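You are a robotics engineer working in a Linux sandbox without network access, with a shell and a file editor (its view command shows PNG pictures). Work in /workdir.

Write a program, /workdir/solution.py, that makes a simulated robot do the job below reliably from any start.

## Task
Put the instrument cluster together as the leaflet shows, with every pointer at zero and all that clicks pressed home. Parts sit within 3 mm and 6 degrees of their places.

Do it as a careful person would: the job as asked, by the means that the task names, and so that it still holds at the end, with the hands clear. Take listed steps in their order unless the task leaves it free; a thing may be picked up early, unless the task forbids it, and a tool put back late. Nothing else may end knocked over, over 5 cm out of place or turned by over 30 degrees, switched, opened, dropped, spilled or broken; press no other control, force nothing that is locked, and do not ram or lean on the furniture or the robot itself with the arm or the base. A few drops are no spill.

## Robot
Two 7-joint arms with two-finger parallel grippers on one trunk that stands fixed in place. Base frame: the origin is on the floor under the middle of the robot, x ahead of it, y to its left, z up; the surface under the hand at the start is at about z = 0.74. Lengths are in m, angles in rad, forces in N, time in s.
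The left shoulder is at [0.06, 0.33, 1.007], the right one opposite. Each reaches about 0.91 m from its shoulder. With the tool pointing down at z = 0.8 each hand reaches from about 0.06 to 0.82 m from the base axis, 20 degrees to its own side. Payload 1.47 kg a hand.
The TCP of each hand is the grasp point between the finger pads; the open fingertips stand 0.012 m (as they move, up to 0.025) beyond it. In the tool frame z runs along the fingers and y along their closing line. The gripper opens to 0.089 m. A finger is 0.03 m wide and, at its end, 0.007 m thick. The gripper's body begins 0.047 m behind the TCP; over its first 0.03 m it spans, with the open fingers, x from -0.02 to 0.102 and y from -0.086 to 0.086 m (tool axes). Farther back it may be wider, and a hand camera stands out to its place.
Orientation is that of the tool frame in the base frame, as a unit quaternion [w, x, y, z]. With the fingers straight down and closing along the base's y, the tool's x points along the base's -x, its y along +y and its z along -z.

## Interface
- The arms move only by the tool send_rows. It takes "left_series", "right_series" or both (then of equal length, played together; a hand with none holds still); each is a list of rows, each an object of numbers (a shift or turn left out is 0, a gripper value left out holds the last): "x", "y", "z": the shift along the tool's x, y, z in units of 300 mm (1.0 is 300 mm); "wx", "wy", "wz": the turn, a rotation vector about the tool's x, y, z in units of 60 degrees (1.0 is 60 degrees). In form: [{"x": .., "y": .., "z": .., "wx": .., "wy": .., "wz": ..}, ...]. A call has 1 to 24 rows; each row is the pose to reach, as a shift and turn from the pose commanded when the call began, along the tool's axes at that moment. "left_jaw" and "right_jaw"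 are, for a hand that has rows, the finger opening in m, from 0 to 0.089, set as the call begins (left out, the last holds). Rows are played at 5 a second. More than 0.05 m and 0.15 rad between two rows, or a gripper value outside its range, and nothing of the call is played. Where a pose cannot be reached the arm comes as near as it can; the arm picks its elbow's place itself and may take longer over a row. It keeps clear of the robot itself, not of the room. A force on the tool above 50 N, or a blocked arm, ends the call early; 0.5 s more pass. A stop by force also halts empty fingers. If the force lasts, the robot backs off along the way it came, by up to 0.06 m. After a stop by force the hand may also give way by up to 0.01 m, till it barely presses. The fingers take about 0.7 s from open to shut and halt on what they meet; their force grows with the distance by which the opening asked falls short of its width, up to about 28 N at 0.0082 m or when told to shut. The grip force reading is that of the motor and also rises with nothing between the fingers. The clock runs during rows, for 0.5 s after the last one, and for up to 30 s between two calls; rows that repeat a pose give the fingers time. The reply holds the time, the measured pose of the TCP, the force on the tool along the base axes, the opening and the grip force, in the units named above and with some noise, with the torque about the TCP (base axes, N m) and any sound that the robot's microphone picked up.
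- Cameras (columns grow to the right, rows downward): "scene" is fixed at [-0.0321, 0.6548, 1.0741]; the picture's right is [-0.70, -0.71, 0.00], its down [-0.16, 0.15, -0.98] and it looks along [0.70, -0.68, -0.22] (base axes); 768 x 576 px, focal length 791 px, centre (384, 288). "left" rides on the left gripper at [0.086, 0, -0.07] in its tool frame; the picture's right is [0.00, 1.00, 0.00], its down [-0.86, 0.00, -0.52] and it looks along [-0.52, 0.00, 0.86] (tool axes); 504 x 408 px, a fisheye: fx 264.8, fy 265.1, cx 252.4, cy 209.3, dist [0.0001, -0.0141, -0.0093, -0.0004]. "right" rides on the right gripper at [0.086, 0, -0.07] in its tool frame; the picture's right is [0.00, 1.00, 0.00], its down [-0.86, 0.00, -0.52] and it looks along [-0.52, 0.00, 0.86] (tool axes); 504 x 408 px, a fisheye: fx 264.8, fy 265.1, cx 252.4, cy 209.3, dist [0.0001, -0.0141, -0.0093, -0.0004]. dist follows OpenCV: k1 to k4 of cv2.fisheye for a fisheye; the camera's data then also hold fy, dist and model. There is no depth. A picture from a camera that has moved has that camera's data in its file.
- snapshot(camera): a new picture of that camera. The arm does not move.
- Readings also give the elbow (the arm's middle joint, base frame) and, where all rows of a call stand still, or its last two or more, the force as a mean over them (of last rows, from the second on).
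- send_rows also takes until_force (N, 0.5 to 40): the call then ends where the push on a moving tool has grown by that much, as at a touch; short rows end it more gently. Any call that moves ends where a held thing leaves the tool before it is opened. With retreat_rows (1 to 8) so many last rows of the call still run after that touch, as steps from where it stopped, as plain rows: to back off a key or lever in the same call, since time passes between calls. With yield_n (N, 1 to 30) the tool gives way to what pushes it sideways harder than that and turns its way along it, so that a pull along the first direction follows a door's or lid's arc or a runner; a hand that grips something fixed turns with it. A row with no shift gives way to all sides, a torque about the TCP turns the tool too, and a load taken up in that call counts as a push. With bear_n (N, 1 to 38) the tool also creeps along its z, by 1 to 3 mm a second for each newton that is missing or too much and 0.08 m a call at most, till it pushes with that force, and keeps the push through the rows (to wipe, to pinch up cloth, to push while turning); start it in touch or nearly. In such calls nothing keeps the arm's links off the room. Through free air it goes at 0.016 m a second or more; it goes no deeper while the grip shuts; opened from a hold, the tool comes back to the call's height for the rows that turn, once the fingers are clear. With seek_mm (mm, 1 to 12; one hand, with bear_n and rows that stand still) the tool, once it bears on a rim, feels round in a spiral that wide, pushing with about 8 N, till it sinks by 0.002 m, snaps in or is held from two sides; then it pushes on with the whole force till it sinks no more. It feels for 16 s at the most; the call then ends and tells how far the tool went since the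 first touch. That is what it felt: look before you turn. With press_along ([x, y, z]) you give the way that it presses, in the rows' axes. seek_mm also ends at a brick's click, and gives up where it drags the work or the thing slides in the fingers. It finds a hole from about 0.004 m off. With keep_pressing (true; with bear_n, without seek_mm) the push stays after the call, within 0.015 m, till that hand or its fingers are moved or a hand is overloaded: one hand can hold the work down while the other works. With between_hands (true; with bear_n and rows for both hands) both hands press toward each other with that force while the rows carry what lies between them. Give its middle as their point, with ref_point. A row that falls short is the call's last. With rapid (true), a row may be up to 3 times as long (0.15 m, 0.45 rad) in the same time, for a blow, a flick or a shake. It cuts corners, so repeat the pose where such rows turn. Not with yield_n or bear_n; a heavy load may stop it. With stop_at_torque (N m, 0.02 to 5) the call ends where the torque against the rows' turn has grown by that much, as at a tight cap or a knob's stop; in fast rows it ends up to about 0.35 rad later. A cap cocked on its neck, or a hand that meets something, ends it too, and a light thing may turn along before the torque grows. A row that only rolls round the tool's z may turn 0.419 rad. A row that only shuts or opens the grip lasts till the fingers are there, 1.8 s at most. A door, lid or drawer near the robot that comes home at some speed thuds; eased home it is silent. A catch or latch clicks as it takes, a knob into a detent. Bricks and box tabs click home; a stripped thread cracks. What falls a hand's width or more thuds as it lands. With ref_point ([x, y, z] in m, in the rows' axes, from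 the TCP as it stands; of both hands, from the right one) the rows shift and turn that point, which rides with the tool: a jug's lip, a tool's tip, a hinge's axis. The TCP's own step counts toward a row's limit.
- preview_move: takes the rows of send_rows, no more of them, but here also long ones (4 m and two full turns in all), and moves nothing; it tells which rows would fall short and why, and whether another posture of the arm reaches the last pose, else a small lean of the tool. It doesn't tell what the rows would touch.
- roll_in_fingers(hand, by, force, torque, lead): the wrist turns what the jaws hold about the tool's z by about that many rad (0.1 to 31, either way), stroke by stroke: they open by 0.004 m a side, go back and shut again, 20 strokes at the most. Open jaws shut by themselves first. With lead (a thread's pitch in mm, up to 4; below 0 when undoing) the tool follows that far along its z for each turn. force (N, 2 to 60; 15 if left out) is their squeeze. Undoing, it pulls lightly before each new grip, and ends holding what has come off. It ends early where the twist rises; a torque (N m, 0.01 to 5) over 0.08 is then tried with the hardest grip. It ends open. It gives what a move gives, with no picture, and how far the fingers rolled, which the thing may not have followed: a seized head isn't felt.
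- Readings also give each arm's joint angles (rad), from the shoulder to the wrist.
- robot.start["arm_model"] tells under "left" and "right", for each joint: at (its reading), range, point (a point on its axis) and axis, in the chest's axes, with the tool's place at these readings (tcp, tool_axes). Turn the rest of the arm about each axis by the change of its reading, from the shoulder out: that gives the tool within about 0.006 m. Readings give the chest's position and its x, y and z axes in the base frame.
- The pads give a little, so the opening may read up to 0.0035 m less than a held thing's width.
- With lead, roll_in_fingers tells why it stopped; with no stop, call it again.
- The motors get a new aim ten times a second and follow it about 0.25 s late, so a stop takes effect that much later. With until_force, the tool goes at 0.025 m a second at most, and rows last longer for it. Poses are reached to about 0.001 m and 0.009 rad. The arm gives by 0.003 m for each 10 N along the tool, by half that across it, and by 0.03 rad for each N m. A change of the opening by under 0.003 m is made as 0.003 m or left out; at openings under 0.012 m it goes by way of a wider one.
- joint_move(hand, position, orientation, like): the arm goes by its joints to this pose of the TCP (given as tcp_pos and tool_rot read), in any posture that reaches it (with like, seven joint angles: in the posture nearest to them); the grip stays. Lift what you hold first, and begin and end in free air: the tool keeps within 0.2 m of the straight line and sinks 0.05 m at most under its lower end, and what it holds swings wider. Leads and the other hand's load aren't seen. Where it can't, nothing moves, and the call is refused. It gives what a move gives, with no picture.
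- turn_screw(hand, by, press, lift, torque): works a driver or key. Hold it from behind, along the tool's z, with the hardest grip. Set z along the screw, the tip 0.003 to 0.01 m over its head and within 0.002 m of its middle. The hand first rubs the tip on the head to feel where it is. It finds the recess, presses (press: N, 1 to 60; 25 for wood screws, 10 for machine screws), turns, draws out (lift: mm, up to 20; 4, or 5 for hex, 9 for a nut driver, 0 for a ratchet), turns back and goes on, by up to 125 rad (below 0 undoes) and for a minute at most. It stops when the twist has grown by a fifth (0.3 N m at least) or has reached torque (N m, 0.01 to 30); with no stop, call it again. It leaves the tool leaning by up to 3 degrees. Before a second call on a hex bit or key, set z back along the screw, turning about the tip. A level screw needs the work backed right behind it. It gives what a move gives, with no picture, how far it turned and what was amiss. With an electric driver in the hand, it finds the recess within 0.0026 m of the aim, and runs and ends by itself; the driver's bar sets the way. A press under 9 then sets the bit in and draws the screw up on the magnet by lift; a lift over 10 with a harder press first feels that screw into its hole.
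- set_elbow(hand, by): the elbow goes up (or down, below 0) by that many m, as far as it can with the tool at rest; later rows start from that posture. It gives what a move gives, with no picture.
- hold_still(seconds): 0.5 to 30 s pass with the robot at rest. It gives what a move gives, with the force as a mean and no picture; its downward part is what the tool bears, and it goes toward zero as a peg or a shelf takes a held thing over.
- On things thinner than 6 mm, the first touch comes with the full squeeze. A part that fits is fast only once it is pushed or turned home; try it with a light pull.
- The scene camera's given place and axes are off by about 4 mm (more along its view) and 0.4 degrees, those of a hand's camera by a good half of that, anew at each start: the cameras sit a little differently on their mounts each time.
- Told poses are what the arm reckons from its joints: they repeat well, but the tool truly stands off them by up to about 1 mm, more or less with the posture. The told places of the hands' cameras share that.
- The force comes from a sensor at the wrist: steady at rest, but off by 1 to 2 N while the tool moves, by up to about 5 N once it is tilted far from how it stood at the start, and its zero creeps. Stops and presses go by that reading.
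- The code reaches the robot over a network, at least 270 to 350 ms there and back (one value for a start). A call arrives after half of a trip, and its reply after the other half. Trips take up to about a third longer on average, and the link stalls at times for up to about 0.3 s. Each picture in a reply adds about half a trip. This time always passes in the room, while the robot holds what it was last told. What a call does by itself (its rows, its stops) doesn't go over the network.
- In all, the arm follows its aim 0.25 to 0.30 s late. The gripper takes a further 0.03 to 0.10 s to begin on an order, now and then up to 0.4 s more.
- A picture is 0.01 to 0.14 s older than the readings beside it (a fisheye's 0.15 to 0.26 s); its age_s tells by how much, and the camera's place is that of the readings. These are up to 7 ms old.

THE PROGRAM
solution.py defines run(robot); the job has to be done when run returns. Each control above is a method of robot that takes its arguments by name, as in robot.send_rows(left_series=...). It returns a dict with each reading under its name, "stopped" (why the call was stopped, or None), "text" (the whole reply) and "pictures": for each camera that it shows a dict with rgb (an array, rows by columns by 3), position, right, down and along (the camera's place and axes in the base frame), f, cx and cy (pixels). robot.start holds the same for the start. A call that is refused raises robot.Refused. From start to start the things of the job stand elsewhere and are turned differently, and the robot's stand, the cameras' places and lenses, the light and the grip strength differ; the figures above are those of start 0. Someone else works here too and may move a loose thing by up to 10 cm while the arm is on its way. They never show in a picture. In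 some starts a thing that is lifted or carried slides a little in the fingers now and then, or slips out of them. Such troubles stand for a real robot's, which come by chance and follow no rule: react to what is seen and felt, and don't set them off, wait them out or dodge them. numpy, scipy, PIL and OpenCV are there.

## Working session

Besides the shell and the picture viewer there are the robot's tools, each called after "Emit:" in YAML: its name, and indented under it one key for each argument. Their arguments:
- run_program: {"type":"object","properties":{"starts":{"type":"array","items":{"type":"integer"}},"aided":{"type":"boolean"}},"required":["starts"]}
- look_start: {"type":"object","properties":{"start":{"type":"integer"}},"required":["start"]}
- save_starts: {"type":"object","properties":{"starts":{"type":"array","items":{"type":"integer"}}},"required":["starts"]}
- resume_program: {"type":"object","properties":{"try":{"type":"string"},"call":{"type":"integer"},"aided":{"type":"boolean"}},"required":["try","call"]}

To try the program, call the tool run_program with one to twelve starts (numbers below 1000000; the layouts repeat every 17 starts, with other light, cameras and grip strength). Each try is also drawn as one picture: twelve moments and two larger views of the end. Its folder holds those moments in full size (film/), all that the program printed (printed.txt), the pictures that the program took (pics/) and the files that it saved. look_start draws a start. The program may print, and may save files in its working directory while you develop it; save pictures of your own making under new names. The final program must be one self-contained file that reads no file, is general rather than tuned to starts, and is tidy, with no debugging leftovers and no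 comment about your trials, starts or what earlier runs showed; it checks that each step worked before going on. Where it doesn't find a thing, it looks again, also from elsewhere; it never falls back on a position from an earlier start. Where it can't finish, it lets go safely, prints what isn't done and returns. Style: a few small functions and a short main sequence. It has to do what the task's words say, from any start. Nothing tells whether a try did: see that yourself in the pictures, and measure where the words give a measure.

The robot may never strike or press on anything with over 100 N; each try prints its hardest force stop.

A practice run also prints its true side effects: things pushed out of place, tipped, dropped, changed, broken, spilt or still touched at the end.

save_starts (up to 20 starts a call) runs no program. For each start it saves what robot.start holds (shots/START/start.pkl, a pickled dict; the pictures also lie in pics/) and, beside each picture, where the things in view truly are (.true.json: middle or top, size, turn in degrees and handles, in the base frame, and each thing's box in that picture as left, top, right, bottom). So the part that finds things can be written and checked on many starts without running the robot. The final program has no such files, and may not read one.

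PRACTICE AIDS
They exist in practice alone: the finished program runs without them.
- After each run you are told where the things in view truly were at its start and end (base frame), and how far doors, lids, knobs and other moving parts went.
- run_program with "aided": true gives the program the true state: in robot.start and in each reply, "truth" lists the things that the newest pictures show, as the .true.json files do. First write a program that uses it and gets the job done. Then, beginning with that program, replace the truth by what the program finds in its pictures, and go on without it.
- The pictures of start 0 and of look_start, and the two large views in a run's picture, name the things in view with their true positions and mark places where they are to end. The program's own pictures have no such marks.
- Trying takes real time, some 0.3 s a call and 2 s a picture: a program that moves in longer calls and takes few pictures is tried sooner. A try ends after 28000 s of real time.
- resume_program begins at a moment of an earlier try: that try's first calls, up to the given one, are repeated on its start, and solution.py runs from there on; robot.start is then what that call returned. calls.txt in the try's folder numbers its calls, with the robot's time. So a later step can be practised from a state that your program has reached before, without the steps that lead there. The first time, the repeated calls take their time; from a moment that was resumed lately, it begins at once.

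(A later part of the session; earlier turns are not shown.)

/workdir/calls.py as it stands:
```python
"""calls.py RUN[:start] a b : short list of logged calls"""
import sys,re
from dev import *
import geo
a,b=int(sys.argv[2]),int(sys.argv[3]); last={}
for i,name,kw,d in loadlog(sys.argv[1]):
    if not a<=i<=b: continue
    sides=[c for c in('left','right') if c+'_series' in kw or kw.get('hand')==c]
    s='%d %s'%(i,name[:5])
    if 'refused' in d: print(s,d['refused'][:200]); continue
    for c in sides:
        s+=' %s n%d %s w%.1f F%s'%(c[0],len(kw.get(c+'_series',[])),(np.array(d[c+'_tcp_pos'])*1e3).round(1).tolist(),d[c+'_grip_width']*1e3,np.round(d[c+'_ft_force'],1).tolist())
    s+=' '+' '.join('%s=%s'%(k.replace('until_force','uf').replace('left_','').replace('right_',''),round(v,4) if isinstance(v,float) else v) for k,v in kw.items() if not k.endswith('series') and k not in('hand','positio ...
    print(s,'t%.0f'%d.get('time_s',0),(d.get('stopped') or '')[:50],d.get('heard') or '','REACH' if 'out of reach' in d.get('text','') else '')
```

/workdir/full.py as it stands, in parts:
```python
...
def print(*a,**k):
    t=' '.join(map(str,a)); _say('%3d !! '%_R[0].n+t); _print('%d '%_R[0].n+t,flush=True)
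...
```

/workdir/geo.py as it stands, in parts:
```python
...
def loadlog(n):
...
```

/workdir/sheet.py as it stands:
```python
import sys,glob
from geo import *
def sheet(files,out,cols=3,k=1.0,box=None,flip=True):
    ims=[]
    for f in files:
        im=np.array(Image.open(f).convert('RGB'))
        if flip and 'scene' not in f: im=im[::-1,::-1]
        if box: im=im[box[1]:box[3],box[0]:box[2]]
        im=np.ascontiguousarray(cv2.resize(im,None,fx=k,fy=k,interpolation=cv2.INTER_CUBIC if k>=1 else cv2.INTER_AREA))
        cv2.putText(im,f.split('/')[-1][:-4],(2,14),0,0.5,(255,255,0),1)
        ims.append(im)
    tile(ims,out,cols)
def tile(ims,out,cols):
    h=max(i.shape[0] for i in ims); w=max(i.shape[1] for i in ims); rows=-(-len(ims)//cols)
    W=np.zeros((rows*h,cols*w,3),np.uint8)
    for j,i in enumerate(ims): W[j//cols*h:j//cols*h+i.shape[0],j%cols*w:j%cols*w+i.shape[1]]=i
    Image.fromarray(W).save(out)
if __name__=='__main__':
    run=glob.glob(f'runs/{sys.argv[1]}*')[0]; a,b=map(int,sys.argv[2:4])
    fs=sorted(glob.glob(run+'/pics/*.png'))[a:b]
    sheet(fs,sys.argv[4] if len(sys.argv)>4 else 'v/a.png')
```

```bash
cd /workdir; cat > nt.sh <<'E'
#!/bin/bash
# nt.sh RUN START FROM TO : notes between calls, without survey finds
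awk -v a=$3 -v b=$4 '{c=($1=="==")?c:$1+0} c>=a && c<=b' /workdir/runs/$(printf %03d $1)_start$2/notes.txt | grep -v ' found ' | grep '^[ =0-9][ =0-9]' | grep -v '^  [ A-Za-z~]' | cut -c1-${5:-80}
E
chmod +x nt.sh; ./nt.sh 22 0 34 57; python3 calls.py 22:0 52 57;  ./nt.sh 22 7 59 300
```

```text
== circuit board (call 34, cpu 69)
 34 plan right 1.25 659.5 -31.1 789.2 180 179.9
 42 inspect circuit board 0.84 653.6 -79.9 762.3 -90 0.3
 42 plan right 1.25 659.5 -32.1 789.4 -180 179.7
 44 still circuit board 0.73 -0.1 -0.2 -0.2 0 0 0
 51 in hand circuit board 0.81 0.1 0 0.1 0.1 -0.2 0
 53 in hand circuit board 0.85 1.5 -0.5 0.6 -1.2 -4.1 0.2
 53 remeasure housing 0.79 -0.2 -0.2 -0.2 0 0 -0.1
 56 laid circuit board -20.06 -0.9 0.7 19.8 0 0.3 0.1
 56 !! circuit board: the circuit board did not go down
 57 !! ^
 57 !! cpu 70
52 send_ r n8 [510.4, -32.3, 833.3] w28.9 F[0.4, 0.3, -1.0]  t132   
53 snaps camera=right t0   
54 send_ r n6 [514.0, -30.6, 810.8] w28.9 F[-0.4, -0.2, -0.5] uf=4 t135   
55 send_ r n3 [513.3, -31.2, 808.0] w28.9 F[0.0, -0.2, -0.5] uf=4 t137   
56 send_ r n16 [512.5, -30.4, 805.3] w28.9 F[-0.1, -0.2, -0.4] uf=3 t139 stopped in row 4 (right hand): the force on the to  
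57 send_ r n4 [513.7, -30.9, 900.6] w28.9 F[0.0, 0.1, -0.9]  t140   
 59 lies circuit board 0.97 -0.7 0.4 -0.3 0.2 -0.1 0
== display (call 59, cpu 72)
 59 plan None inf 479.2 350.3 766.8 157.9 163.1
 66 inspect display 0.74 468.4 346.6 753.5 -111.9 96.8
 66 plan left 2.20 477.4 350.4 773.3 160.4 159.6
 70 still display 0.68 0.4 -0.4 -1 0.5 -0.1 0
== display (call 86, cpu 73)
101 plan left 2.94 562 140.3 774.7 -45.4 177.9
107 inspect display 0.76 567.5 133.6 753.6 44.8 89.9
107 plan left 2.58 560.8 140.5 773.5 -45.2 179.7
109 still display 0.58 0.1 -0.1 0.1 0 0 0
122 hand-over display 0.80 1.4 2.5 -1 -0.3 -1 -0.2
132 plan right 1.33 426 -79.8 789.8 -180 180
136 in hand display 0.62 -1.2 0 1.4 0 3.7 0
136 remeasure circuit board 0.95 -0.3 0.2 -0.1 0 0 -0.1
139 touch display 1.41 424.8 -75.8 794.2 179.9 176.3
142 sunk  -0.28 -0.3 0.4 0 0 0 0
145 sunk  1.43 0.1 -1.1 0 0 0 0
148 sunk  0.02 0.3 0.3 0 0 0 0
151 sunk  1.27 -0.4 -0.6 0 0 0 0
154 sunk  1.07 0.5 -0.5 0 0 0 0
157 sunk  -0.26 0 0.6 0 0 0 0
160 sunk  1.07 -0.6 -0.5 0 0 0 0
163 sunk  2.06 0.1 -0.5 0 0 0 0
165 pressed display 1.00 0.9 -0.3 0.5 0 0.1 0.1
== lamp (call 167, cpu 120)
167 plan left 2.93 365.1 107.1 775.2 -83.6 180
174 inspect lamp 0.67 368.7 90.3 756.2 -7.4 90
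174 plan left 2.93 370.9 106.9 777.8 -97.4 180
176 still lamp 0.09 -2.5 0 -1 0 -1.5 0
180 inspect lamp 0.07 368.8 89.3 756.1 -14.9 90
180 plan left 56.95 428.6 86.4 772.2 -129.2 180
182 still lamp 0.57 0 0 -0.9 0 0.9 0
191 plan left 2.93 440.5 407.9 764.1 -45 179.7
195 inspect lamp 0.81 453.6 395 744.3 44.1 90
195 plan left 2.93 441.8 407 766 -45.9 179.7
197 still lamp 0.72 0.2 0 0.6 0 1.3 0
204 !! lamp: the lamp left the fingers
== lamp (call 207, cpu 126)
222 plan left 2.93 352.9 49 774.8 -31.6 180
226 inspect lamp 0.79 366.4 40.5 753.3 55.6 90
226 plan left 2.93 352.6 50 775 -34.4 180
228 still lamp 0.75 0 0 0.8 0 -1 0
241 hand-over lamp 0.74 1.2 0.1 -1 0 0 0
251 plan right 5.85 481.4 -58.5 783.6 -150 180
255 in hand lamp 0.32 0.2 0.2 0.3 0 0 0
255 remeasure circuit board 0.87 0.7 0.2 -0.2 0 0 0
258 touch lamp -0.41 480.1 -55.6 788.6 -150 180
261 sunk  3.20 -0.3 0.4 0 0 0 0
263 pressed lamp 1.00 -0.4 0.1 0.1 0.1 -0.1 0.2
== lamp (call 265, cpu 162)
265 plan left 11.30 411.9 268.4 774.4 90.9 180
273 inspect lamp 0.71 411.8 284 752.5 -177.2 90
273 plan left 57.14 411.6 288.5 774.1 92.8 180
275 still lamp 0.66 -1.3 0 -0.6 0 0.9 0
286 plan left 2.93 555.6 143 773.6 -45 179.7
290 inspect lamp 0.73 568.3 131.1 752 41.1 90
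290 plan left 2.93 557.3 143.8 773.7 -48.9 179.7
292 still lamp 0.72 0 0 -0.4 0 0.6 0
299 !! lamp: the lamp left the fingers
== lamp (call 302, cpu 164)
```

```bash
cd /workdir; python3 calls.py 22:7 73 86 | cut -c1-130; python3 calls.py 22:7 197 205 | cut -c1-150;  python3 calls.py 22:7 293 300| cut -c1-150; ./nt.sh 22 10 59 300;  python3 calls.py 22:10 172 182 | cut -c1-130; cat > t15.py <<'E'
from dev import *
for run,c in (('22:7',77),('22:10',177),('21:3',641)):
    L=loadlog(run); print(L[c][2]); print([ (d.get(L[c][2]['hand']+'_joint angles')) for i,n,k,d in L[c-3:c]][-1])
L=loadlog('22:0')
for c in (51,53,56,57): print(c,[(t['centre'],t.get('tilt'),t['yaw']) for t in L[c][3].get('truth') or [] if 'circuit' in t['name']])
print(loadlog('22:7')[204][3]['text'][:600])
E
python3 t15.py
```

```text
73 send_ l n9 [477.4, 350.2, 773.7] w40.8 F[0.0, 0.1, -0.1] uf=4 t165   
74 send_ l n2 [477.2, 350.1, 773.4] w34.0 F[-0.1, 0.3, 0.0] jaw=0.0 t167   
75 send_ l n3 [477.1, 350.2, 793.0] w34.0 F[-0.1, 0.1, -0.2]  t168   
76 send_ l n3 [477.0, 349.6, 899.0] w34.0 F[0.0, 0.2, -0.8]  t170   
77 joint it found no way there; nothing moved
78 send_ l n2 [477.4, 349.7, 899.5] w34.0 F[0.0, 0.2, -0.5]  t171   
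79 joint l n0 [557.3, 130.0, 900.1] w34.0 F[-0.8, -0.2, -0.4]  t175   
80 send_ l n4 [557.8, 131.1, 794.8] w34.0 F[-0.8, 0.0, -0.5]  t177   
81 send_ l n8 [557.8, 130.9, 780.1] w34.0 F[-0.5, -0.4, 0.1] uf=2 t180 stopped in row 8 (left hand): the force on the too  
82 send_ l n2 [557.8, 130.9, 780.0] w42.2 F[-0.6, -0.2, -0.2] jaw=0.042 t181   
83 send_ l n5 [550.4, 114.9, 826.9] w42.2 F[-0.7, -0.2, 0.0]  t183   
84 send_ l n3 [550.1, 115.5, 900.2] w42.2 F[-0.8, -0.3, -0.3]  t184   
85 send_ r n2 [393.2, -500.1, 945.2] w37.1 F[-0.2, -0.1, -0.6]  t186   
86 send_ l n14 [392.0, 500.9, 943.6] w42.2 F[-0.8, -0.6, -0.2]  t189   
197 snaps camera=left t0   
198 send_ l n4 [441.9, 406.8, 782.3] w15.6 F[-0.2, 0.1, -0.3] uf=4 t410   
199 send_ l n3 [442.5, 406.2, 780.4] w15.6 F[-0.4, 0.3, -0.4] uf=4 t411   
200 send_ l n9 [441.9, 406.7, 765.6] w15.6 F[-0.3, 0.1, 0.1] uf=4 t414   
201 send_ l n2 [441.9, 406.7, 765.7] w6.8 F[-0.5, 0.1, 0.1] jaw=0.0 t415   
202 send_ l n3 [441.5, 406.7, 786.2] w6.8 F[-0.4, 0.1, 0.0]  t417   
203 send_ l n3 [440.2, 406.0, 899.3] w6.8 F[-0.2, 0.2, -0.2]  t418   
204 joint l n0 [442.3, 382.0, 892.3] w0.0 F[0.7, -0.8, -0.1]  t420 stopped (left hand): the held thing left the tool; thud 
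205 send_ l n2 [442.5, 383.6, 900.5] w0.0 F[-0.2, -0.2, 0.2]  t421   
293 send_ l n4 [556.9, 144.2, 790.5] w15.3 F[-0.5, 0.1, -0.2] uf=4 t604   
294 send_ l n3 [557.0, 144.1, 787.4] w15.3 F[-0.6, 0.1, -0.2] uf=4 t606   
295 send_ l n9 [556.8, 144.1, 774.0] w15.3 F[-0.4, 0.4, 0.0] uf=4 t609   
296 send_ l n2 [556.7, 144.0, 774.0] w6.8 F[-0.5, 0.3, 0.0] jaw=0.0 t610   
297 send_ l n3 [556.9, 143.4, 793.2] w6.8 F[-0.6, 0.1, -0.2]  t612   
298 send_ l n3 [556.9, 143.8, 899.7] w6.8 F[-0.4, 0.1, -0.1]  t613   
299 joint l n0 [542.1, 144.0, 891.6] w0.0 F[-1.2, 0.6, 0.0]  t614 stopped (left hand): the held thing left the tool; thud 
300 send_ l n2 [543.6, 142.9, 900.4] w0.0 F[-0.4, 0.1, -0.1]  t616   
 63 inspect display 0.58 604.9 451.3 750.6 -90 7
 63 plan left 3.23 611.5 447.6 783 -179.7 173
 65 still display 0.65 -0.2 0.5 0 0 0 0.7
 70 plan left 1.35 525.7 69.4 788.8 -179.8 180
 74 in hand display 0.56 -0.3 0 -0.3 0 -0.5 0
 74 remeasure circuit board 0.95 -0.1 -0.5 0.2 0 0 0.1
 77 touch display 0.31 524.8 73.2 792.8 -179.8 179.5
 80 sunk  3.00 -0.2 0.3 0 0 0 0
 82 pressed display 1.00 -0.8 -0.6 -2.3 0.1 0.1 -0.1
== lamp (call 84, cpu 69)
 84 plan left 11.08 641.1 260.1 775.3 108.7 180
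 90 inspect lamp 0.76 634.9 274.8 751.5 -165.2 90
 90 plan left 63.23 644.9 279.2 773.2 -179.8 180
 94 still lamp 0.60 -1.4 0 -0.7 0 -1.9 0
105 plan left 2.93 670.6 327.8 772.5 -45.2 179.8
111 inspect lamp 0.62 681.7 318.7 746.9 40.2 90.1
111 plan None inf 670.9 331.6 768.6 -49.8 179.8
111 !! lamp: the lamp cannot be reached
== lamp (call 114, cpu 72)
129 plan left 65.90 797.3 188.5 770 -172.6 165
135 inspect lamp 0.71 793.6 191.7 743.7 6 90
135 plan left 65.90 797.8 187.5 768.5 -174 165
137 still lamp 0.57 0.9 0 -0.7 0 -0.8 0
146 plan left 2.93 655.4 278 774 -44.9 179.7
150 inspect lamp 0.72 665.7 265.5 752.4 42.7 90.1
150 plan left 2.93 654.4 277.9 774.2 -47.3 179.7
152 still lamp 0.70 -0.6 0 -0.1 0 1.9 0
165 hand-over lamp 0.67 -0.7 1.7 -0.4 0 0 0
175 plan right 3.43 579.8 90.4 783.4 -149.7 180
186 !! Not done: lamp, lamp, lamp, lamp, dial plate, pointer, pointer, pointer, 
186 !! cpu 111
172 send_ l n5 [583.6, 314.3, 874.5] w15.8 F[0.1, 1.9, 0.8]  t377   
173 send_ l n1 [583.2, 314.0, 899.4] w15.8 F[0.1, 2.1, 0.4]  t378   
174 joint l n0 [392.7, 500.1, 944.9] w15.8 F[-0.6, 0.4, 0.3]  t381   
175 send_ l n2 [392.8, 500.2, 944.9] w15.8 F[-0.9, 0.5, -0.5]  t382   
176 send_ r n1 [582.5, 222.3, 900.3] w11.9 F[0.0, 0.2, 0.4]  t384   
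177 joint it found no way there; nothing moved
178 send_ r n2 [582.4, 222.2, 900.0] w11.9 F[0.4, 0.0, -0.1]  t386   
179 send_ r n15 [608.6, -140.8, 780.9] w11.9 F[0.5, 0.2, -0.1]  t390   
180 send_ r n8 [608.3, -140.6, 777.3] w11.9 F[-0.1, -0.1, 0.4] uf=2 t391 stopped in row 4 (right hand): the force on the to  
181 send_ r n2 [608.3, -140.7, 777.5] w20.2 F[0.2, 0.0, 0.6] jaw=0.0199 t393   
182 send_ r n5 [626.5, -158.5, 820.6] w19.4 F[0.2, 0.2, -0.3]  t395   
{'hand': 'left', 'position': [0.4838063473347646, 0.10672055866898669, 0.9], 'orientation': [np.float64(-0.3535533905932737), np.float64(-0.6123724356957946), np.float64(0.6123724356957947), np.float64(-0.3535533905932737)], 'like': [0.09899831393204399, 0.15573077534091984, 0.0004964422596426305, 2.3062072085309175, 1.2912276623757037, 1.111967188121594, -2.369730457401565]}
[-0.319, -0.03, 0.108, 2.295, 0.429, 0.998, 2.309]
{'hand': 'right', 'position': [0.5797588491980983, 0.0904281488983445, 0.9], 'orientation': [np.float64(2.8827050660990955e-08), np.float64(-0.2613346472997257), np.float64(0.9652482593202262), np.float64(-2.624945448164663e-08)], 'like': [0.40204473227461573, 0.8295804319497737, 0.48641987693346506, 1.0971860674940515, -0.3664438898812023, 1.2948211046074412, -2.820808486716929]}
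[0.723, 0.871, 0.0, 1.091, 0.508, 0.876, 2.023]
{'hand': 'left', 'position': [0.08066429845408438, -0.22883545052126353, 0.9], 'orientation': [np.float64(8.452862060069787e-05), np.float64(0.9999981166310189), np.float64(-0.001669268392973682), np.float64(0.000986474713216773)], 'like': [1.5344608499940078, 0.3580810814573522, -1.0669182570775793e-06, 1.7726584850797211, -0.0022843614047411455, 1.0106058768661643, 1.532335148853707]}
[0.016, -0.241, -0.524, 2.583, 0.113, 0.463, -0.607]
51 [([0.653, -0.079, 0.897], 0, -90.0)]
53 [([0.502, -0.08, 0.828], 4, -90.0)]
56 [([0.504, -0.079, 0.802], 0, -90.0)]
57 [([0.505, -0.079, 0.897], 0, -90.0)]
time_s: 419.6
left_tcp_pos: [0.4423, 0.382, 0.8923]
left_tool_rot: [0.01, 0.911, -0.41, 0.032]
left_ft_force: [0.7, -0.8, -0.1]
left_ft_torque: [0.09, 0.07, -0.01]
left_grip_width: 0.0
left_finger_force: 23.0
left_joint angles: [-0.187, -0.206, 0.026, 2.501, 0.08, 0.805, -1.061]
left_elbow: [0.052, 0.3271, 1.305]
right_tcp_pos: [0.3932, -0.5007, 0.9448]
right_tool_rot: [-0.001, 0.985, 0.0, 0.174]
right_ft_force: [-0.1, -0.6, -0.6]
right_ft_torque: [0.05, -0.04, 0.03]
right_grip_width: 0.0388
right_finger_force: 0.1
right_joint angles: [-0.517, -0.51, -0.03, 2.684, 0.264, 0.681, -0.728]
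right_e
```

```bash
cd /workdir && ls && wc -l src/*.py && cat mk.sh x.py full.py devlog.py
```

```text
__pycache__
calls.py
dev.py
devlog.py
ed.py
full.py
geo.py
lp.py
meas.py
mk.sh
nt.sh
old
pics
pr.sh
runs
sheet.py
shots
solution.py
src
start0
t10.py
t11.py
t12.py
t13.py
t14.py
t15.py
t16.py
t17.py
t18.py
t19.py
t7.py
t8.py
t9.py
v
x.py
xlib.py
  109 src/10_base.py
  216 src/15_shapes.py
  241 src/20_vision.py
  195 src/30_hand.py
  155 src/40_bench.py
  227 src/50_handling.py
  288 src/60_steps.py
 1431 total
#!/bin/bash
# mk.sh [experiment.py]: sources + dev logger + experiment -> solution.py
cd /workdir
if [ -z "$1" ]; then cat src/*.py > solution.py; else cat src/*.py devlog.py "$@" > solution.py; fi
python3 -m py_compile solution.py
TRIES=2

import time as _time, traceback as _tb
_run=run; _R=[None]; _N=[None]
def _say(t): _N[0].write(t+'\n'); _N[0].flush()
_print=print
def print(*a,**k):
    t=' '.join(map(str,a)); _say('%3d !! '%_R[0].n+t); _print('%d '%_R[0].n+t,flush=True)
def note(what,name,value,T):
    _say('%3d %s %s %.2f '%(_R[0].n,what,name,value)+' '.join('%g'%x for x in (np.r_[T[:3,3]*1e3,np.degrees(rotvec(T))] if np.linalg.norm(T[:3,3])<.15 else show(T)).round(1)+0))
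def _wrap(name,step):
    def f(bench):
        _say('== %s (call %d, cpu %.0f)'%(name,_R[0].n,_time.process_time()))
        step(bench)
    return f
def run(robot):
    _N[0]=open('notes.txt','w'); _R[0]=Logged(robot,REPLAY)
    STEPS[:]=[(n,_wrap(n,s)) for k,(n,s) in enumerate(STEPS) if k not in SKIP]
    if TRIES: globals()['ATTEMPTS']=TRIES
    try: _run(_R[0])
    except Exception: print(_tb.format_exc()[-900:])
    print('cpu %.0f'%_time.process_time())
REPLAY=None; SKIP=(); TRIES=None


import pickle as _pk, glob as _glob, os as _os
from PIL import Image as _Image
np.set_printoptions(suppress=True,precision=3,linewidth=200)
def show(T): return np.r_[T[:3,3]*1e3,heading(T),np.degrees(np.arccos(np.clip(T[2,2],-1,1)))].round(2)
def off(A,B):
    D=inv(A)@B; return np.r_[D[:3,3]*1e3,np.degrees(rotvec(D))].round(2)
def at(x,y,z,yaw=-90): return pose((x,y,z))@turn(z=yaw)
class Logged:
    """development only: records every call and reply; replays an earlier log up to a call"""
    def __init__(s,robot,replay=None):
        s._r=robot; s.Refused=robot.Refused; s.n=0; s.f=open('log.pkl','wb'); s.old=[]; _os.makedirs('lp',exist_ok=True)
        if replay:
            s.dir=sorted(_glob.glob('/workdir/runs/'+(replay[0] if isinstance(replay[0],str) else '%03d_*'%replay[0])))[0]; f=open(s.dir+'/log.pkl','rb')
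            s.old=[_pk.load(f) for k in range(replay[1]+1)]
            s.start=s._old('start',{})
        else:
            s.start=robot.start; s._put('start',{},robot.start)
    def _old(s,name,kw):
        n,was,kw0,d=s.old[s.n]
        assert was==name,(n,was,name)
        _pk.dump((n,was,kw0,d),s.f); s.f.flush()
        if 'refused' in d: raise s.Refused(d['refused'])
        d=dict(d); d['pictures']={c:dict(p,rgb=np.array(_Image.open(_glob.glob('/workdir/runs/*/lp/'+p['key'])[0]).convert('RGB'))) for c,p in d['pictures'].items()}
        return d
    def _put(s,name,kw,r):
        d={k:v for k,v in r.items() if k!='pictures'}; d['pictures']={}
        for c,p in (r.get('pictures') or {}).items():
            key='%03d_%s_%s.png'%(s.n,c,_os.urandom(3).hex()); cv2.imwrite('lp/'+key,p['rgb'][...,::-1],[cv2.IMWRITE_PNG_COMPRESSION,1])
            d['pictures'][c]=dict({a:b for a,b in p.items() if a!='rgb'},key=key)
        _pk.dump((s.n,name,kw,d),s.f); s.f.flush()
    def __getattr__(s,name):
        fn=getattr(s._r,name)
        def call(**kw):
            s.n+=1
            if s.n<len(s.old): return s._old(name,kw)
            try: r=fn(**kw)
            except s.Refused as e:
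                s._put(name,kw,{'refused':str(e)}); raise
            s._put(name,kw,r); return r
        return call
def told(h):
    import re
    t=[l for l in h.text.split('\n') if not re.match(r'(left_|right_|time_s|chest|.* joints allow)',l)]
    print('  ',h.robot.n,h.side,show(h.pose)[:3],'F',h.force,'w',round(h.width,1),' | '.join(t)[:400])
```

```bash
cd /workdir && cat src/10_base.py src/15_shapes.py
```

```text
"""Puts the instrument cluster together in the order of the leaflet.

Poses are 4x4 matrices. Part frames have x to the right and y to the rear of the
finished cluster and z up; their measures are given in mm.
"""
from collections import namedtuple
from functools import lru_cache

import cv2
import numpy as np
from scipy.spatial.transform import Rotation

MM = 1e-3


class Trouble(Exception):
    """A step did not work out."""


class Blocked(Trouble):
    """A part cannot be got at where it lies."""


# ---------------------------------------------------------------- poses

def pose(position=(0, 0, 0), rotation=np.eye(3)):
    T = np.eye(4)
    T[:3, :3], T[:3, 3] = rotation, position
    return T


def shift(x=0.0, y=0.0, z=0.0):
    """A shift in mm."""
    return pose(np.array([x, y, z]) * MM)


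def spin(vector):
    """A turn by a rotation vector in rad."""
    return pose(rotation=cv2.Rodrigues(np.array(vector, float))[0])


def turn(x=0.0, y=0.0, z=0.0):
    """A turn by a rotation vector in degrees."""
    return spin(np.radians([x, y, z]))


def inv(T):
    return pose(-T[:3, :3].T @ T[:3, 3], T[:3, :3].T)


def apply(T, points):
    return np.asarray(points) @ T[:3, :3].T + T[:3, 3]


def rotvec(T):
    return Rotation.from_matrix(T[:3, :3]).as_rotvec()


def unit(v):
    return v / (np.linalg.norm(v, axis=-1, keepdims=True) + 1e-12)


def grid(xs, ys):
    """Points in the plane z = 0, rows by columns, from coordinates in mm."""
    return np.stack(np.broadcast_arrays(xs[None], ys[:, None], 0.0), -1) * MM


def heading(T):
    return np.degrees(np.arctan2(T[1, 0], T[0, 0]))


def tilt(T):
    return np.degrees(np.arccos(np.clip(T[2, 2], -1, 1)))


def level(T):
    return pose(T[:3, 3]) @ turn(z=heading(T))


def apart(A, B):
    """The distance in mm and the angle in degrees between two poses."""
    return np.linalg.norm(A[:3, 3] - B[:3, 3]) / MM, np.degrees(np.linalg.norm(rotvec(inv(A) @ B)))


def blend(A, B, t):
    T = A @ spin(rotvec(inv(A) @ B) * t)
    T[:3, 3] = A[:3, 3] + t * (B[:3, 3] - A[:3, 3])
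    return T


DOWN = turn(y=180)
CAMERA = shift(85.6, 0, -69.9) @ turn(y=-31.15) @ turn(z=90)


def hand_at(position, yaw=0.0, lean=0.0):
    """A tool pose pointing down; at yaw 0 its camera is on the robot's side, and lean tips it forward."""
    return pose(position) @ turn(z=yaw) @ turn(y=-lean) @ DOWN


def tip_length(width):
    """How far the fingertips stand beyond the TCP (mm) at this opening (mm)."""
    return np.sqrt(55 ** 2 - (width / 2 - 9) ** 2) - 29.0


def pinch(width, depth, yaw=0.0, offset=0.0, lean=0.0):
    """A tool pose that grips the origin, offset mm toward the camera and depth mm over the fingers' lowest corner."""
    a = np.radians(lean)
    beyond = (depth - (15.5 - np.sign(lean) * offset) * abs(np.sin(a))) / np.cos(a)
    return hand_at((0, 0, 0), yaw, lean) @ shift(-offset, 0, beyond - tip_length(width))


# ---------------------------------------------------------------- shapes

# A colour is log(red / green), log(blue / green), their tolerance, and the range of log(green), all against white.
BLUE, GREEN = (-0.47, 0.41, 0.09, -2.0, 0.2), (-0.52, -0.32, 0.22, -2.0, 0.2)
MINT, GLASS = (-0.19, -0.07, 0.08, -1.2, 0.6), (-0.29, 0.32, 0.08, -1.5, 0.2)
WHITE, BLACK = (-0.02, 0.02, 0.14, -0.1, 2.0), (-0.03, 0.07, 0.25, -5.0, -0.75)
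GREY, OLIVE = (-0.04, 0.07, 0.1, -1.2, 0.3), (-0.04, -0.2, 0.14, -1.4, 0.4)
COBALT, IVORY = (-0.45, 0.58, 0.11, -2.0, 0.2), (0.0, 0.01, 0.16, -0.5, 2.0)
RED, ORANGE = (1.15, 0.0, 0.65, -3.0, 0.2), (0.65, -0.1, 0.62, -1.5, 0.5)
AMBER, SLATE = (0.3, -0.75, 0.45, -2.0, 0.5), (-0.03, 0.07, 0.2, -5.0, -0.4)


def line(a, b, sign=0, step=4.0):
    """Edge samples: point, tangent and contrast (1: brighter on the tangent's left seen from above)."""
    a, b = np.array(a, float), np.array(b, float)
    n = max(2, int(np.linalg.norm(b - a) / step))
    t = np.linspace(0, 1, n + 2)[1:-1, None]
    return np.hstack([(a + t * (b - a)) * MM, np.tile([*unit(b - a), sign], (n, 1))])


def frame(x, y, z, w, h, sign=0, step=4.0):
    corners = [(x + i * w / 2, y + j * h / 2, z) for i, j in ((-1, -1), (1, -1), (1, 1), (-1, 1))]
    return np.vstack([line(corners[k - 1], corners[k], sign, step) for k in range(4)])


def ring(x, y, z, r, sign=0, n=16):
    a = np.arange(n) * 2 * np.pi / n
    c, s, one = np.cos(a), np.sin(a), np.ones(n)
    return np.stack([(x + r * c) * MM, (y + r * s) * MM, z * one * MM, -s, c, 0 * one, sign * one], 1)


def slab(origin, rays, low, high, axis):
    along = np.where(np.abs(rays[..., axis]) < 1e-9, 1e-9, rays[..., axis])
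    a, b = (low - origin[axis]) / along, (high - origin[axis]) / along
    return np.minimum(a, b), np.maximum(a, b)


class Box:
    def __init__(self, x, y, z, colour=None):
        self.low, self.high = np.sort([x, y, z], 1).T * MM
        self.colour, self.hull = colour, np.array([(a, b, c) for a in x for b in y for c in z]) * MM

    def span(self, origin, rays):
        """Where the rays enter and leave the solid."""
        enter, leave = zip(*(slab(origin, rays, self.low[k], self.high[k], k) for k in range(3)))
        return np.max(enter, 0), np.min(leave, 0)

    def outline(self, eye):
        (x0, y0, z0), (x1, y1, z1) = self.low / MM, self.high / MM
        return np.vstack([frame((x0 + x1) / 2, (y0 + y1) / 2, z, x1 - x0, y1 - y0, 0, 1.2) for z in (z0, z1)]
                         + [line((x, y, z0), (x, y, z1), 0, 1.2) for x in (x0, x1) for y in (y0, y1)])

    def gap(self, points):
        """The least sideways distance to points that the box comes to or passes when it moves along z."""
        points = points[points[:, 2] < self.high[2] + 0.7 * MM, :2]
        outside = np.maximum(0, np.maximum(self.low[:2] - points, points - self.high[:2]))
        return np.hypot(*outside.T).min(initial=1.0) / MM


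class Rod:
    """An upright cylinder."""

    def __init__(self, x, y, z, r, colour=None):
        self.centre, self.z, self.r = np.array([x, y]) * MM, np.array(z) * MM, r * MM
        self.colour, self.hull = colour, np.vstack([ring(x, y, end, r)[:, :3] for end in z])

    def span(self, origin, rays):
        o, d = origin[:2] - self.centre, rays[..., :2]
        a, b = d[..., 0] ** 2 + d[..., 1] ** 2 + 1e-14, d @ o
        square = b * b - a * (o @ o - self.r ** 2)
        root = np.sqrt(np.abs(square)) * np.sign(square)
        enter, leave = slab(origin, rays, *self.z, 2)
        return np.maximum((-b - root) / a, enter), np.minimum((-b + root) / a, leave)

    def outline(self, eye):
        (x, y), (z0, z1), r, way = self.centre / MM, self.z / MM, self.r / MM, eye[:2] - self.centre
        sides = np.arctan2(way[1], way[0]) + np.arccos(self.r / max(self.r, np.linalg.norm(way))) * np.array([-1, 1])
        return np.vstack([ring(x, y, z, r, 0, int(6 * r)) for z in (z0, z1)]
                         + [line((*p, z0), (*p, z1), 0, 1.0) for p in zip(x + r * np.cos(sides), y + r * np.sin(sides))])


class Shape:
    """Coloured solids.

    rests are the poses in which they lie over the ground, marks the edges that show them (else their
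    outlines do), keys the colours by which they are found, flips the moves that are easy to mistake,
    and tips the degrees by which they may lie aslant.
    """

    def __init__(self, name, solids, rests=(), marks=(), keys=None, flips=(), tips=0.01):
        self.name, self.solids, self.rests, self.marks, self.tips = name, solids, rests, list(marks), tips
        self.hull = np.vstack([solid.hull for solid in solids])
        self.middle = (self.hull.min(0) + self.hull.max(0)) / 2
        self.radius = np.linalg.norm(self.hull - self.middle, axis=1).max()
        self.big, self.flips = self.radius > 0.05, [np.eye(4), *flips]
        self.colours = list(dict.fromkeys(solid.colour for solid in solids if solid.colour))
        self.keys = keys or self.colours

    def edges(self, eye):
        return np.vstack(self.marks or [solid.outline(eye) for solid in self.solids])

    def cast(self, eye, rays):
        """How far the rays go to the shape, and the number of the colour that they meet (-1: none)."""
        depth, paint = np.full(rays.shape[:-1], np.inf), np.full(rays.shape[:-1], -1)
        for solid in self.solids:
            enter, leave = solid.span(eye, rays)
            first = (enter > 0) & (enter < leave) & (enter < depth)
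            depth[first], paint[first] = enter[first], self.colours.index(solid.colour) if solid.colour else -1
        return depth, paint

    def hides(self, eye, points, margin=0.6 * MM):
        depth = np.linalg.norm(points - eye, axis=-1)
        rays, hidden = (points - eye) / depth[..., None], np.zeros(depth.shape, bool)
        for solid in self.solids:
            enter, leave = solid.span(eye, rays)
            hidden |= (enter > 0) & (np.minimum(leave, depth) - enter > margin)
        return hidden

    def gap(self, points):
        return min(solid.gap(points) for solid in self.solids)


def gripper_shape(width, grow=0.0):
    """The gripper in its tool frame, with the edges of the fingers that its camera sees."""
    h, t, g = width / 2, tip_length(width), grow
    solids, marks = [Box((-40, 38), (-54, 54), (-150, -44 + g)), Box((38, 112), (-22, 22), (-110, -50))], []
    for s in (-1, 1):
        solids += [Box((-15.5 - g, 15.5 + g), (s * (h - g), s * (h + 7 + g)), (t - 42, t + g)),
                   Box((-8 - g, 8 + g), (s * h, s * (h + 13 + g)), (t - 42, t - 9 + g)),
                   Box((-16 - g, 16 + g), (s * (h - g - 2), s * (h / 2 + 52 + g)), (-60, t - 42 + g))]
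        marks += [line((15.25, s * (h + 7.3), t - 15), (15.25, s * (h + 7.3), t - 4), 0, 1.0),
                  line((-15.35, s * (h + 0.3), t - 19), (-15.35, s * (h + 0.3), t - 3), 0, 1.5),
                  line((-14, s * (h + 0.3), t - 1.2), (14, s * (h + 0.3), t - 1.2), 0, 2.0)]
    return Shape('gripper', solids, marks=marks)


def walls(x, y, z, thick, colour=None):
    return ([Box((-x, x), (s * y, s * (y - thick)), z, colour) for s in (-1, 1)]
            + [Box((s * x, s * (x - thick)), (-y, y), z, colour) for s in (-1, 1)])


def mirrored(*places):
    return [(s * x, y) for x, y in places for s in (-1, 1)]


def pointer_shape(name, radius, length):
    """The origin is on top of the hub, and the needle lies along x."""
    return Shape(name, [Rod(0, 0, (-10, 0), radius, BLACK), Box((radius, length), (-1.1, 1.1), (-6, -4.5), ORANGE)],
                 [shift(z=10)])


SOCKETS, SPINDLES = mirrored((21, 27), (79, -29)), mirrored((48, 6), (105, -2))
SLOT, STEM, ZERO = (0, -33), (108, -36), -135

HOUSING = Shape('housing', walls(128, 52, (-30, 0), 2, WHITE) + [Box((-126, 126), (-50, 50), (-30, -28), WHITE)],
                [shift(z=30)], [frame(0, 0, 0, 256, 104, 1), frame(0, 0, 0, 252, 100, -1)],
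                flips=[shift(-18), shift(18)])
CIRCUIT = Shape('circuit board',
                [Box((-124, 124), (-48, 48), (-1.6, 0), GREEN), Rod(*STEM, (0, 50), 1.6)]
                + [Rod(*p, (0, 8), 14.4, WHITE) for p in SPINDLES] + [Rod(*p, (8, 24), 1.2) for p in SPINDLES],
                [shift(z=13.6)],
                [frame(0, 0, 0, 248, 96, step=8), frame(*SLOT, 0, 24.8, 3.7, -1, 3)]
                + [ring(*p, 0, 3.6, -1, 12) for p in SOCKETS] + [ring(*p, 8, 14.5, 1, 24) for p in SPINDLES],
                flips=[turn(z=180)], tips=1)
DIAL = Shape('dial plate',
             [Box((-124, 124), (-48, 48), (-2, 0), SLATE), Box((-14, 14), (29, 43), (0, 11), SLATE)]
             + [Box((x * 80, x * 100), (y * 38, y * 46), (-19, -2)) for x in (-1, 1) for y in (-1, 1)],
             [shift(z=19)],
             [frame(0, 0, 0, 248, 96, step=6), frame(*SLOT, 0, 31.7, 13.7)]
             + [ring(*p, 0, r + d * 0.45, d, 24) for p, r in zip(SPINDLES, (37.75, 37.75, 16.75, 16.75))
                for d in (-1, 1)],
             flips=[turn(z=180)], tips=1)
HOOD = Shape('hood', walls(131, 55, (-23, 0), 7, BLACK), [shift(z=23)],
             [frame(0, 0, z, w, h) for z, w, h in ((0, 262, 110), (0, 248, 96), (-23, 262, 110))], tips=2)
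LENS = Shape('lens', [Box((-134, 134), (-58, 58), (-11, 0), GLASS), Rod(*STEM, (0, 0.3), 6.5, BLACK)], [shift(z=20)],
             [ring(*STEM, 0.3, 6.5, -1, 24), ring(*STEM, 0.3, 3.7, 1, 12), frame(0, 0, 0, 268, 116, 1, 8)],
             [GLASS], [turn(z=180)])
LAMP = Shape('lamp', [Rod(0, 0, (-4.5, 0), 3.25, COBALT), Rod(0, 0, (0, 9), 5.7, COBALT),
                      Rod(0, 0, (9, 14), 2.5, IVORY)], [shift(z=5.75) @ turn(x=90), np.eye(4)])
DISPLAY = Shape('display',
                [Box((-17, 17), (-8, 8), (0, 15), GREY), Box((-12, 12), (-1.5, 1.5), (-4.5, 0), BLACK),
                 Box((-17, 17), (-7.9, 7.9), (15, 15.05), OLIVE), Box((-16, 16), (-7.4, -5.6), (15, 15.1), AMBER)],
                [shift(z=8) @ turn(x=90), np.eye(4)],
                [Box((-17, 17), (-8, 8), (0, 15)).outline(None), Box((-12, 12), (-1.5, 1.5), (-4.5, 0)).outline(None)],
                [GREY, OLIVE], [turn(z=180), shift(z=15) @ turn(y=180), shift(z=15) @ turn(x=180)], 3)
BUTTON = Shape('button', [Rod(0, 0, (-13, 0), 5.5, RED)], [shift(z=13)])
LONG, SHORT = pointer_shape('long pointer', 7, 35), pointer_shape('short pointer', 5.5, 16)

# The kit board has the frame of the housing that stands on it; the leaflet leans back from its foot.
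BOARD = Shape('kit board', [Box((-423, 147), (-93, 217), (-38, -30)), Box((-407.8, -196.2), (36, 68), (-30, -24))]
              + [Box((x * 58, x * 66), (104, 196), (-30, -18)) for x in (-1, 1)]
              + [Box((x * 110, x * 137), (y * 35, y * 60), (-30, -16)) for x in (-1, 1) for y in (-1, 1)]
              + [Rod(-200 - 54 * k, 0, (-30, -24), 7) for k in range(4)] + [Rod(-200, -55, (-30, -20), 2)])
FOOT = Shape('leaflet', [Box((-210, 210), (0, 30), (0, 1), WHITE), Box((-210, 210), (-20, 0), (0, 1), MINT)],
             [shift(z=-8)])
LEAFLET = Shape('leaflet', [Box((-225, 225), (0, 10), (0, 330))])


class Part:
    """A shape at a pose."""

    def __init__(self, shape, where):
        self.shape, self.pose = shape, where

    @property
    def middle(self):
        return apply(self.pose, self.shape.middle)

    @property
    def upright(self):
        return tilt(self.pose) < 30

    def overlaps(self, other, share):
        return np.linalg.norm((self.middle - other.middle)[:2]) < share * max(self.shape.radius, other.shape.radius)
```

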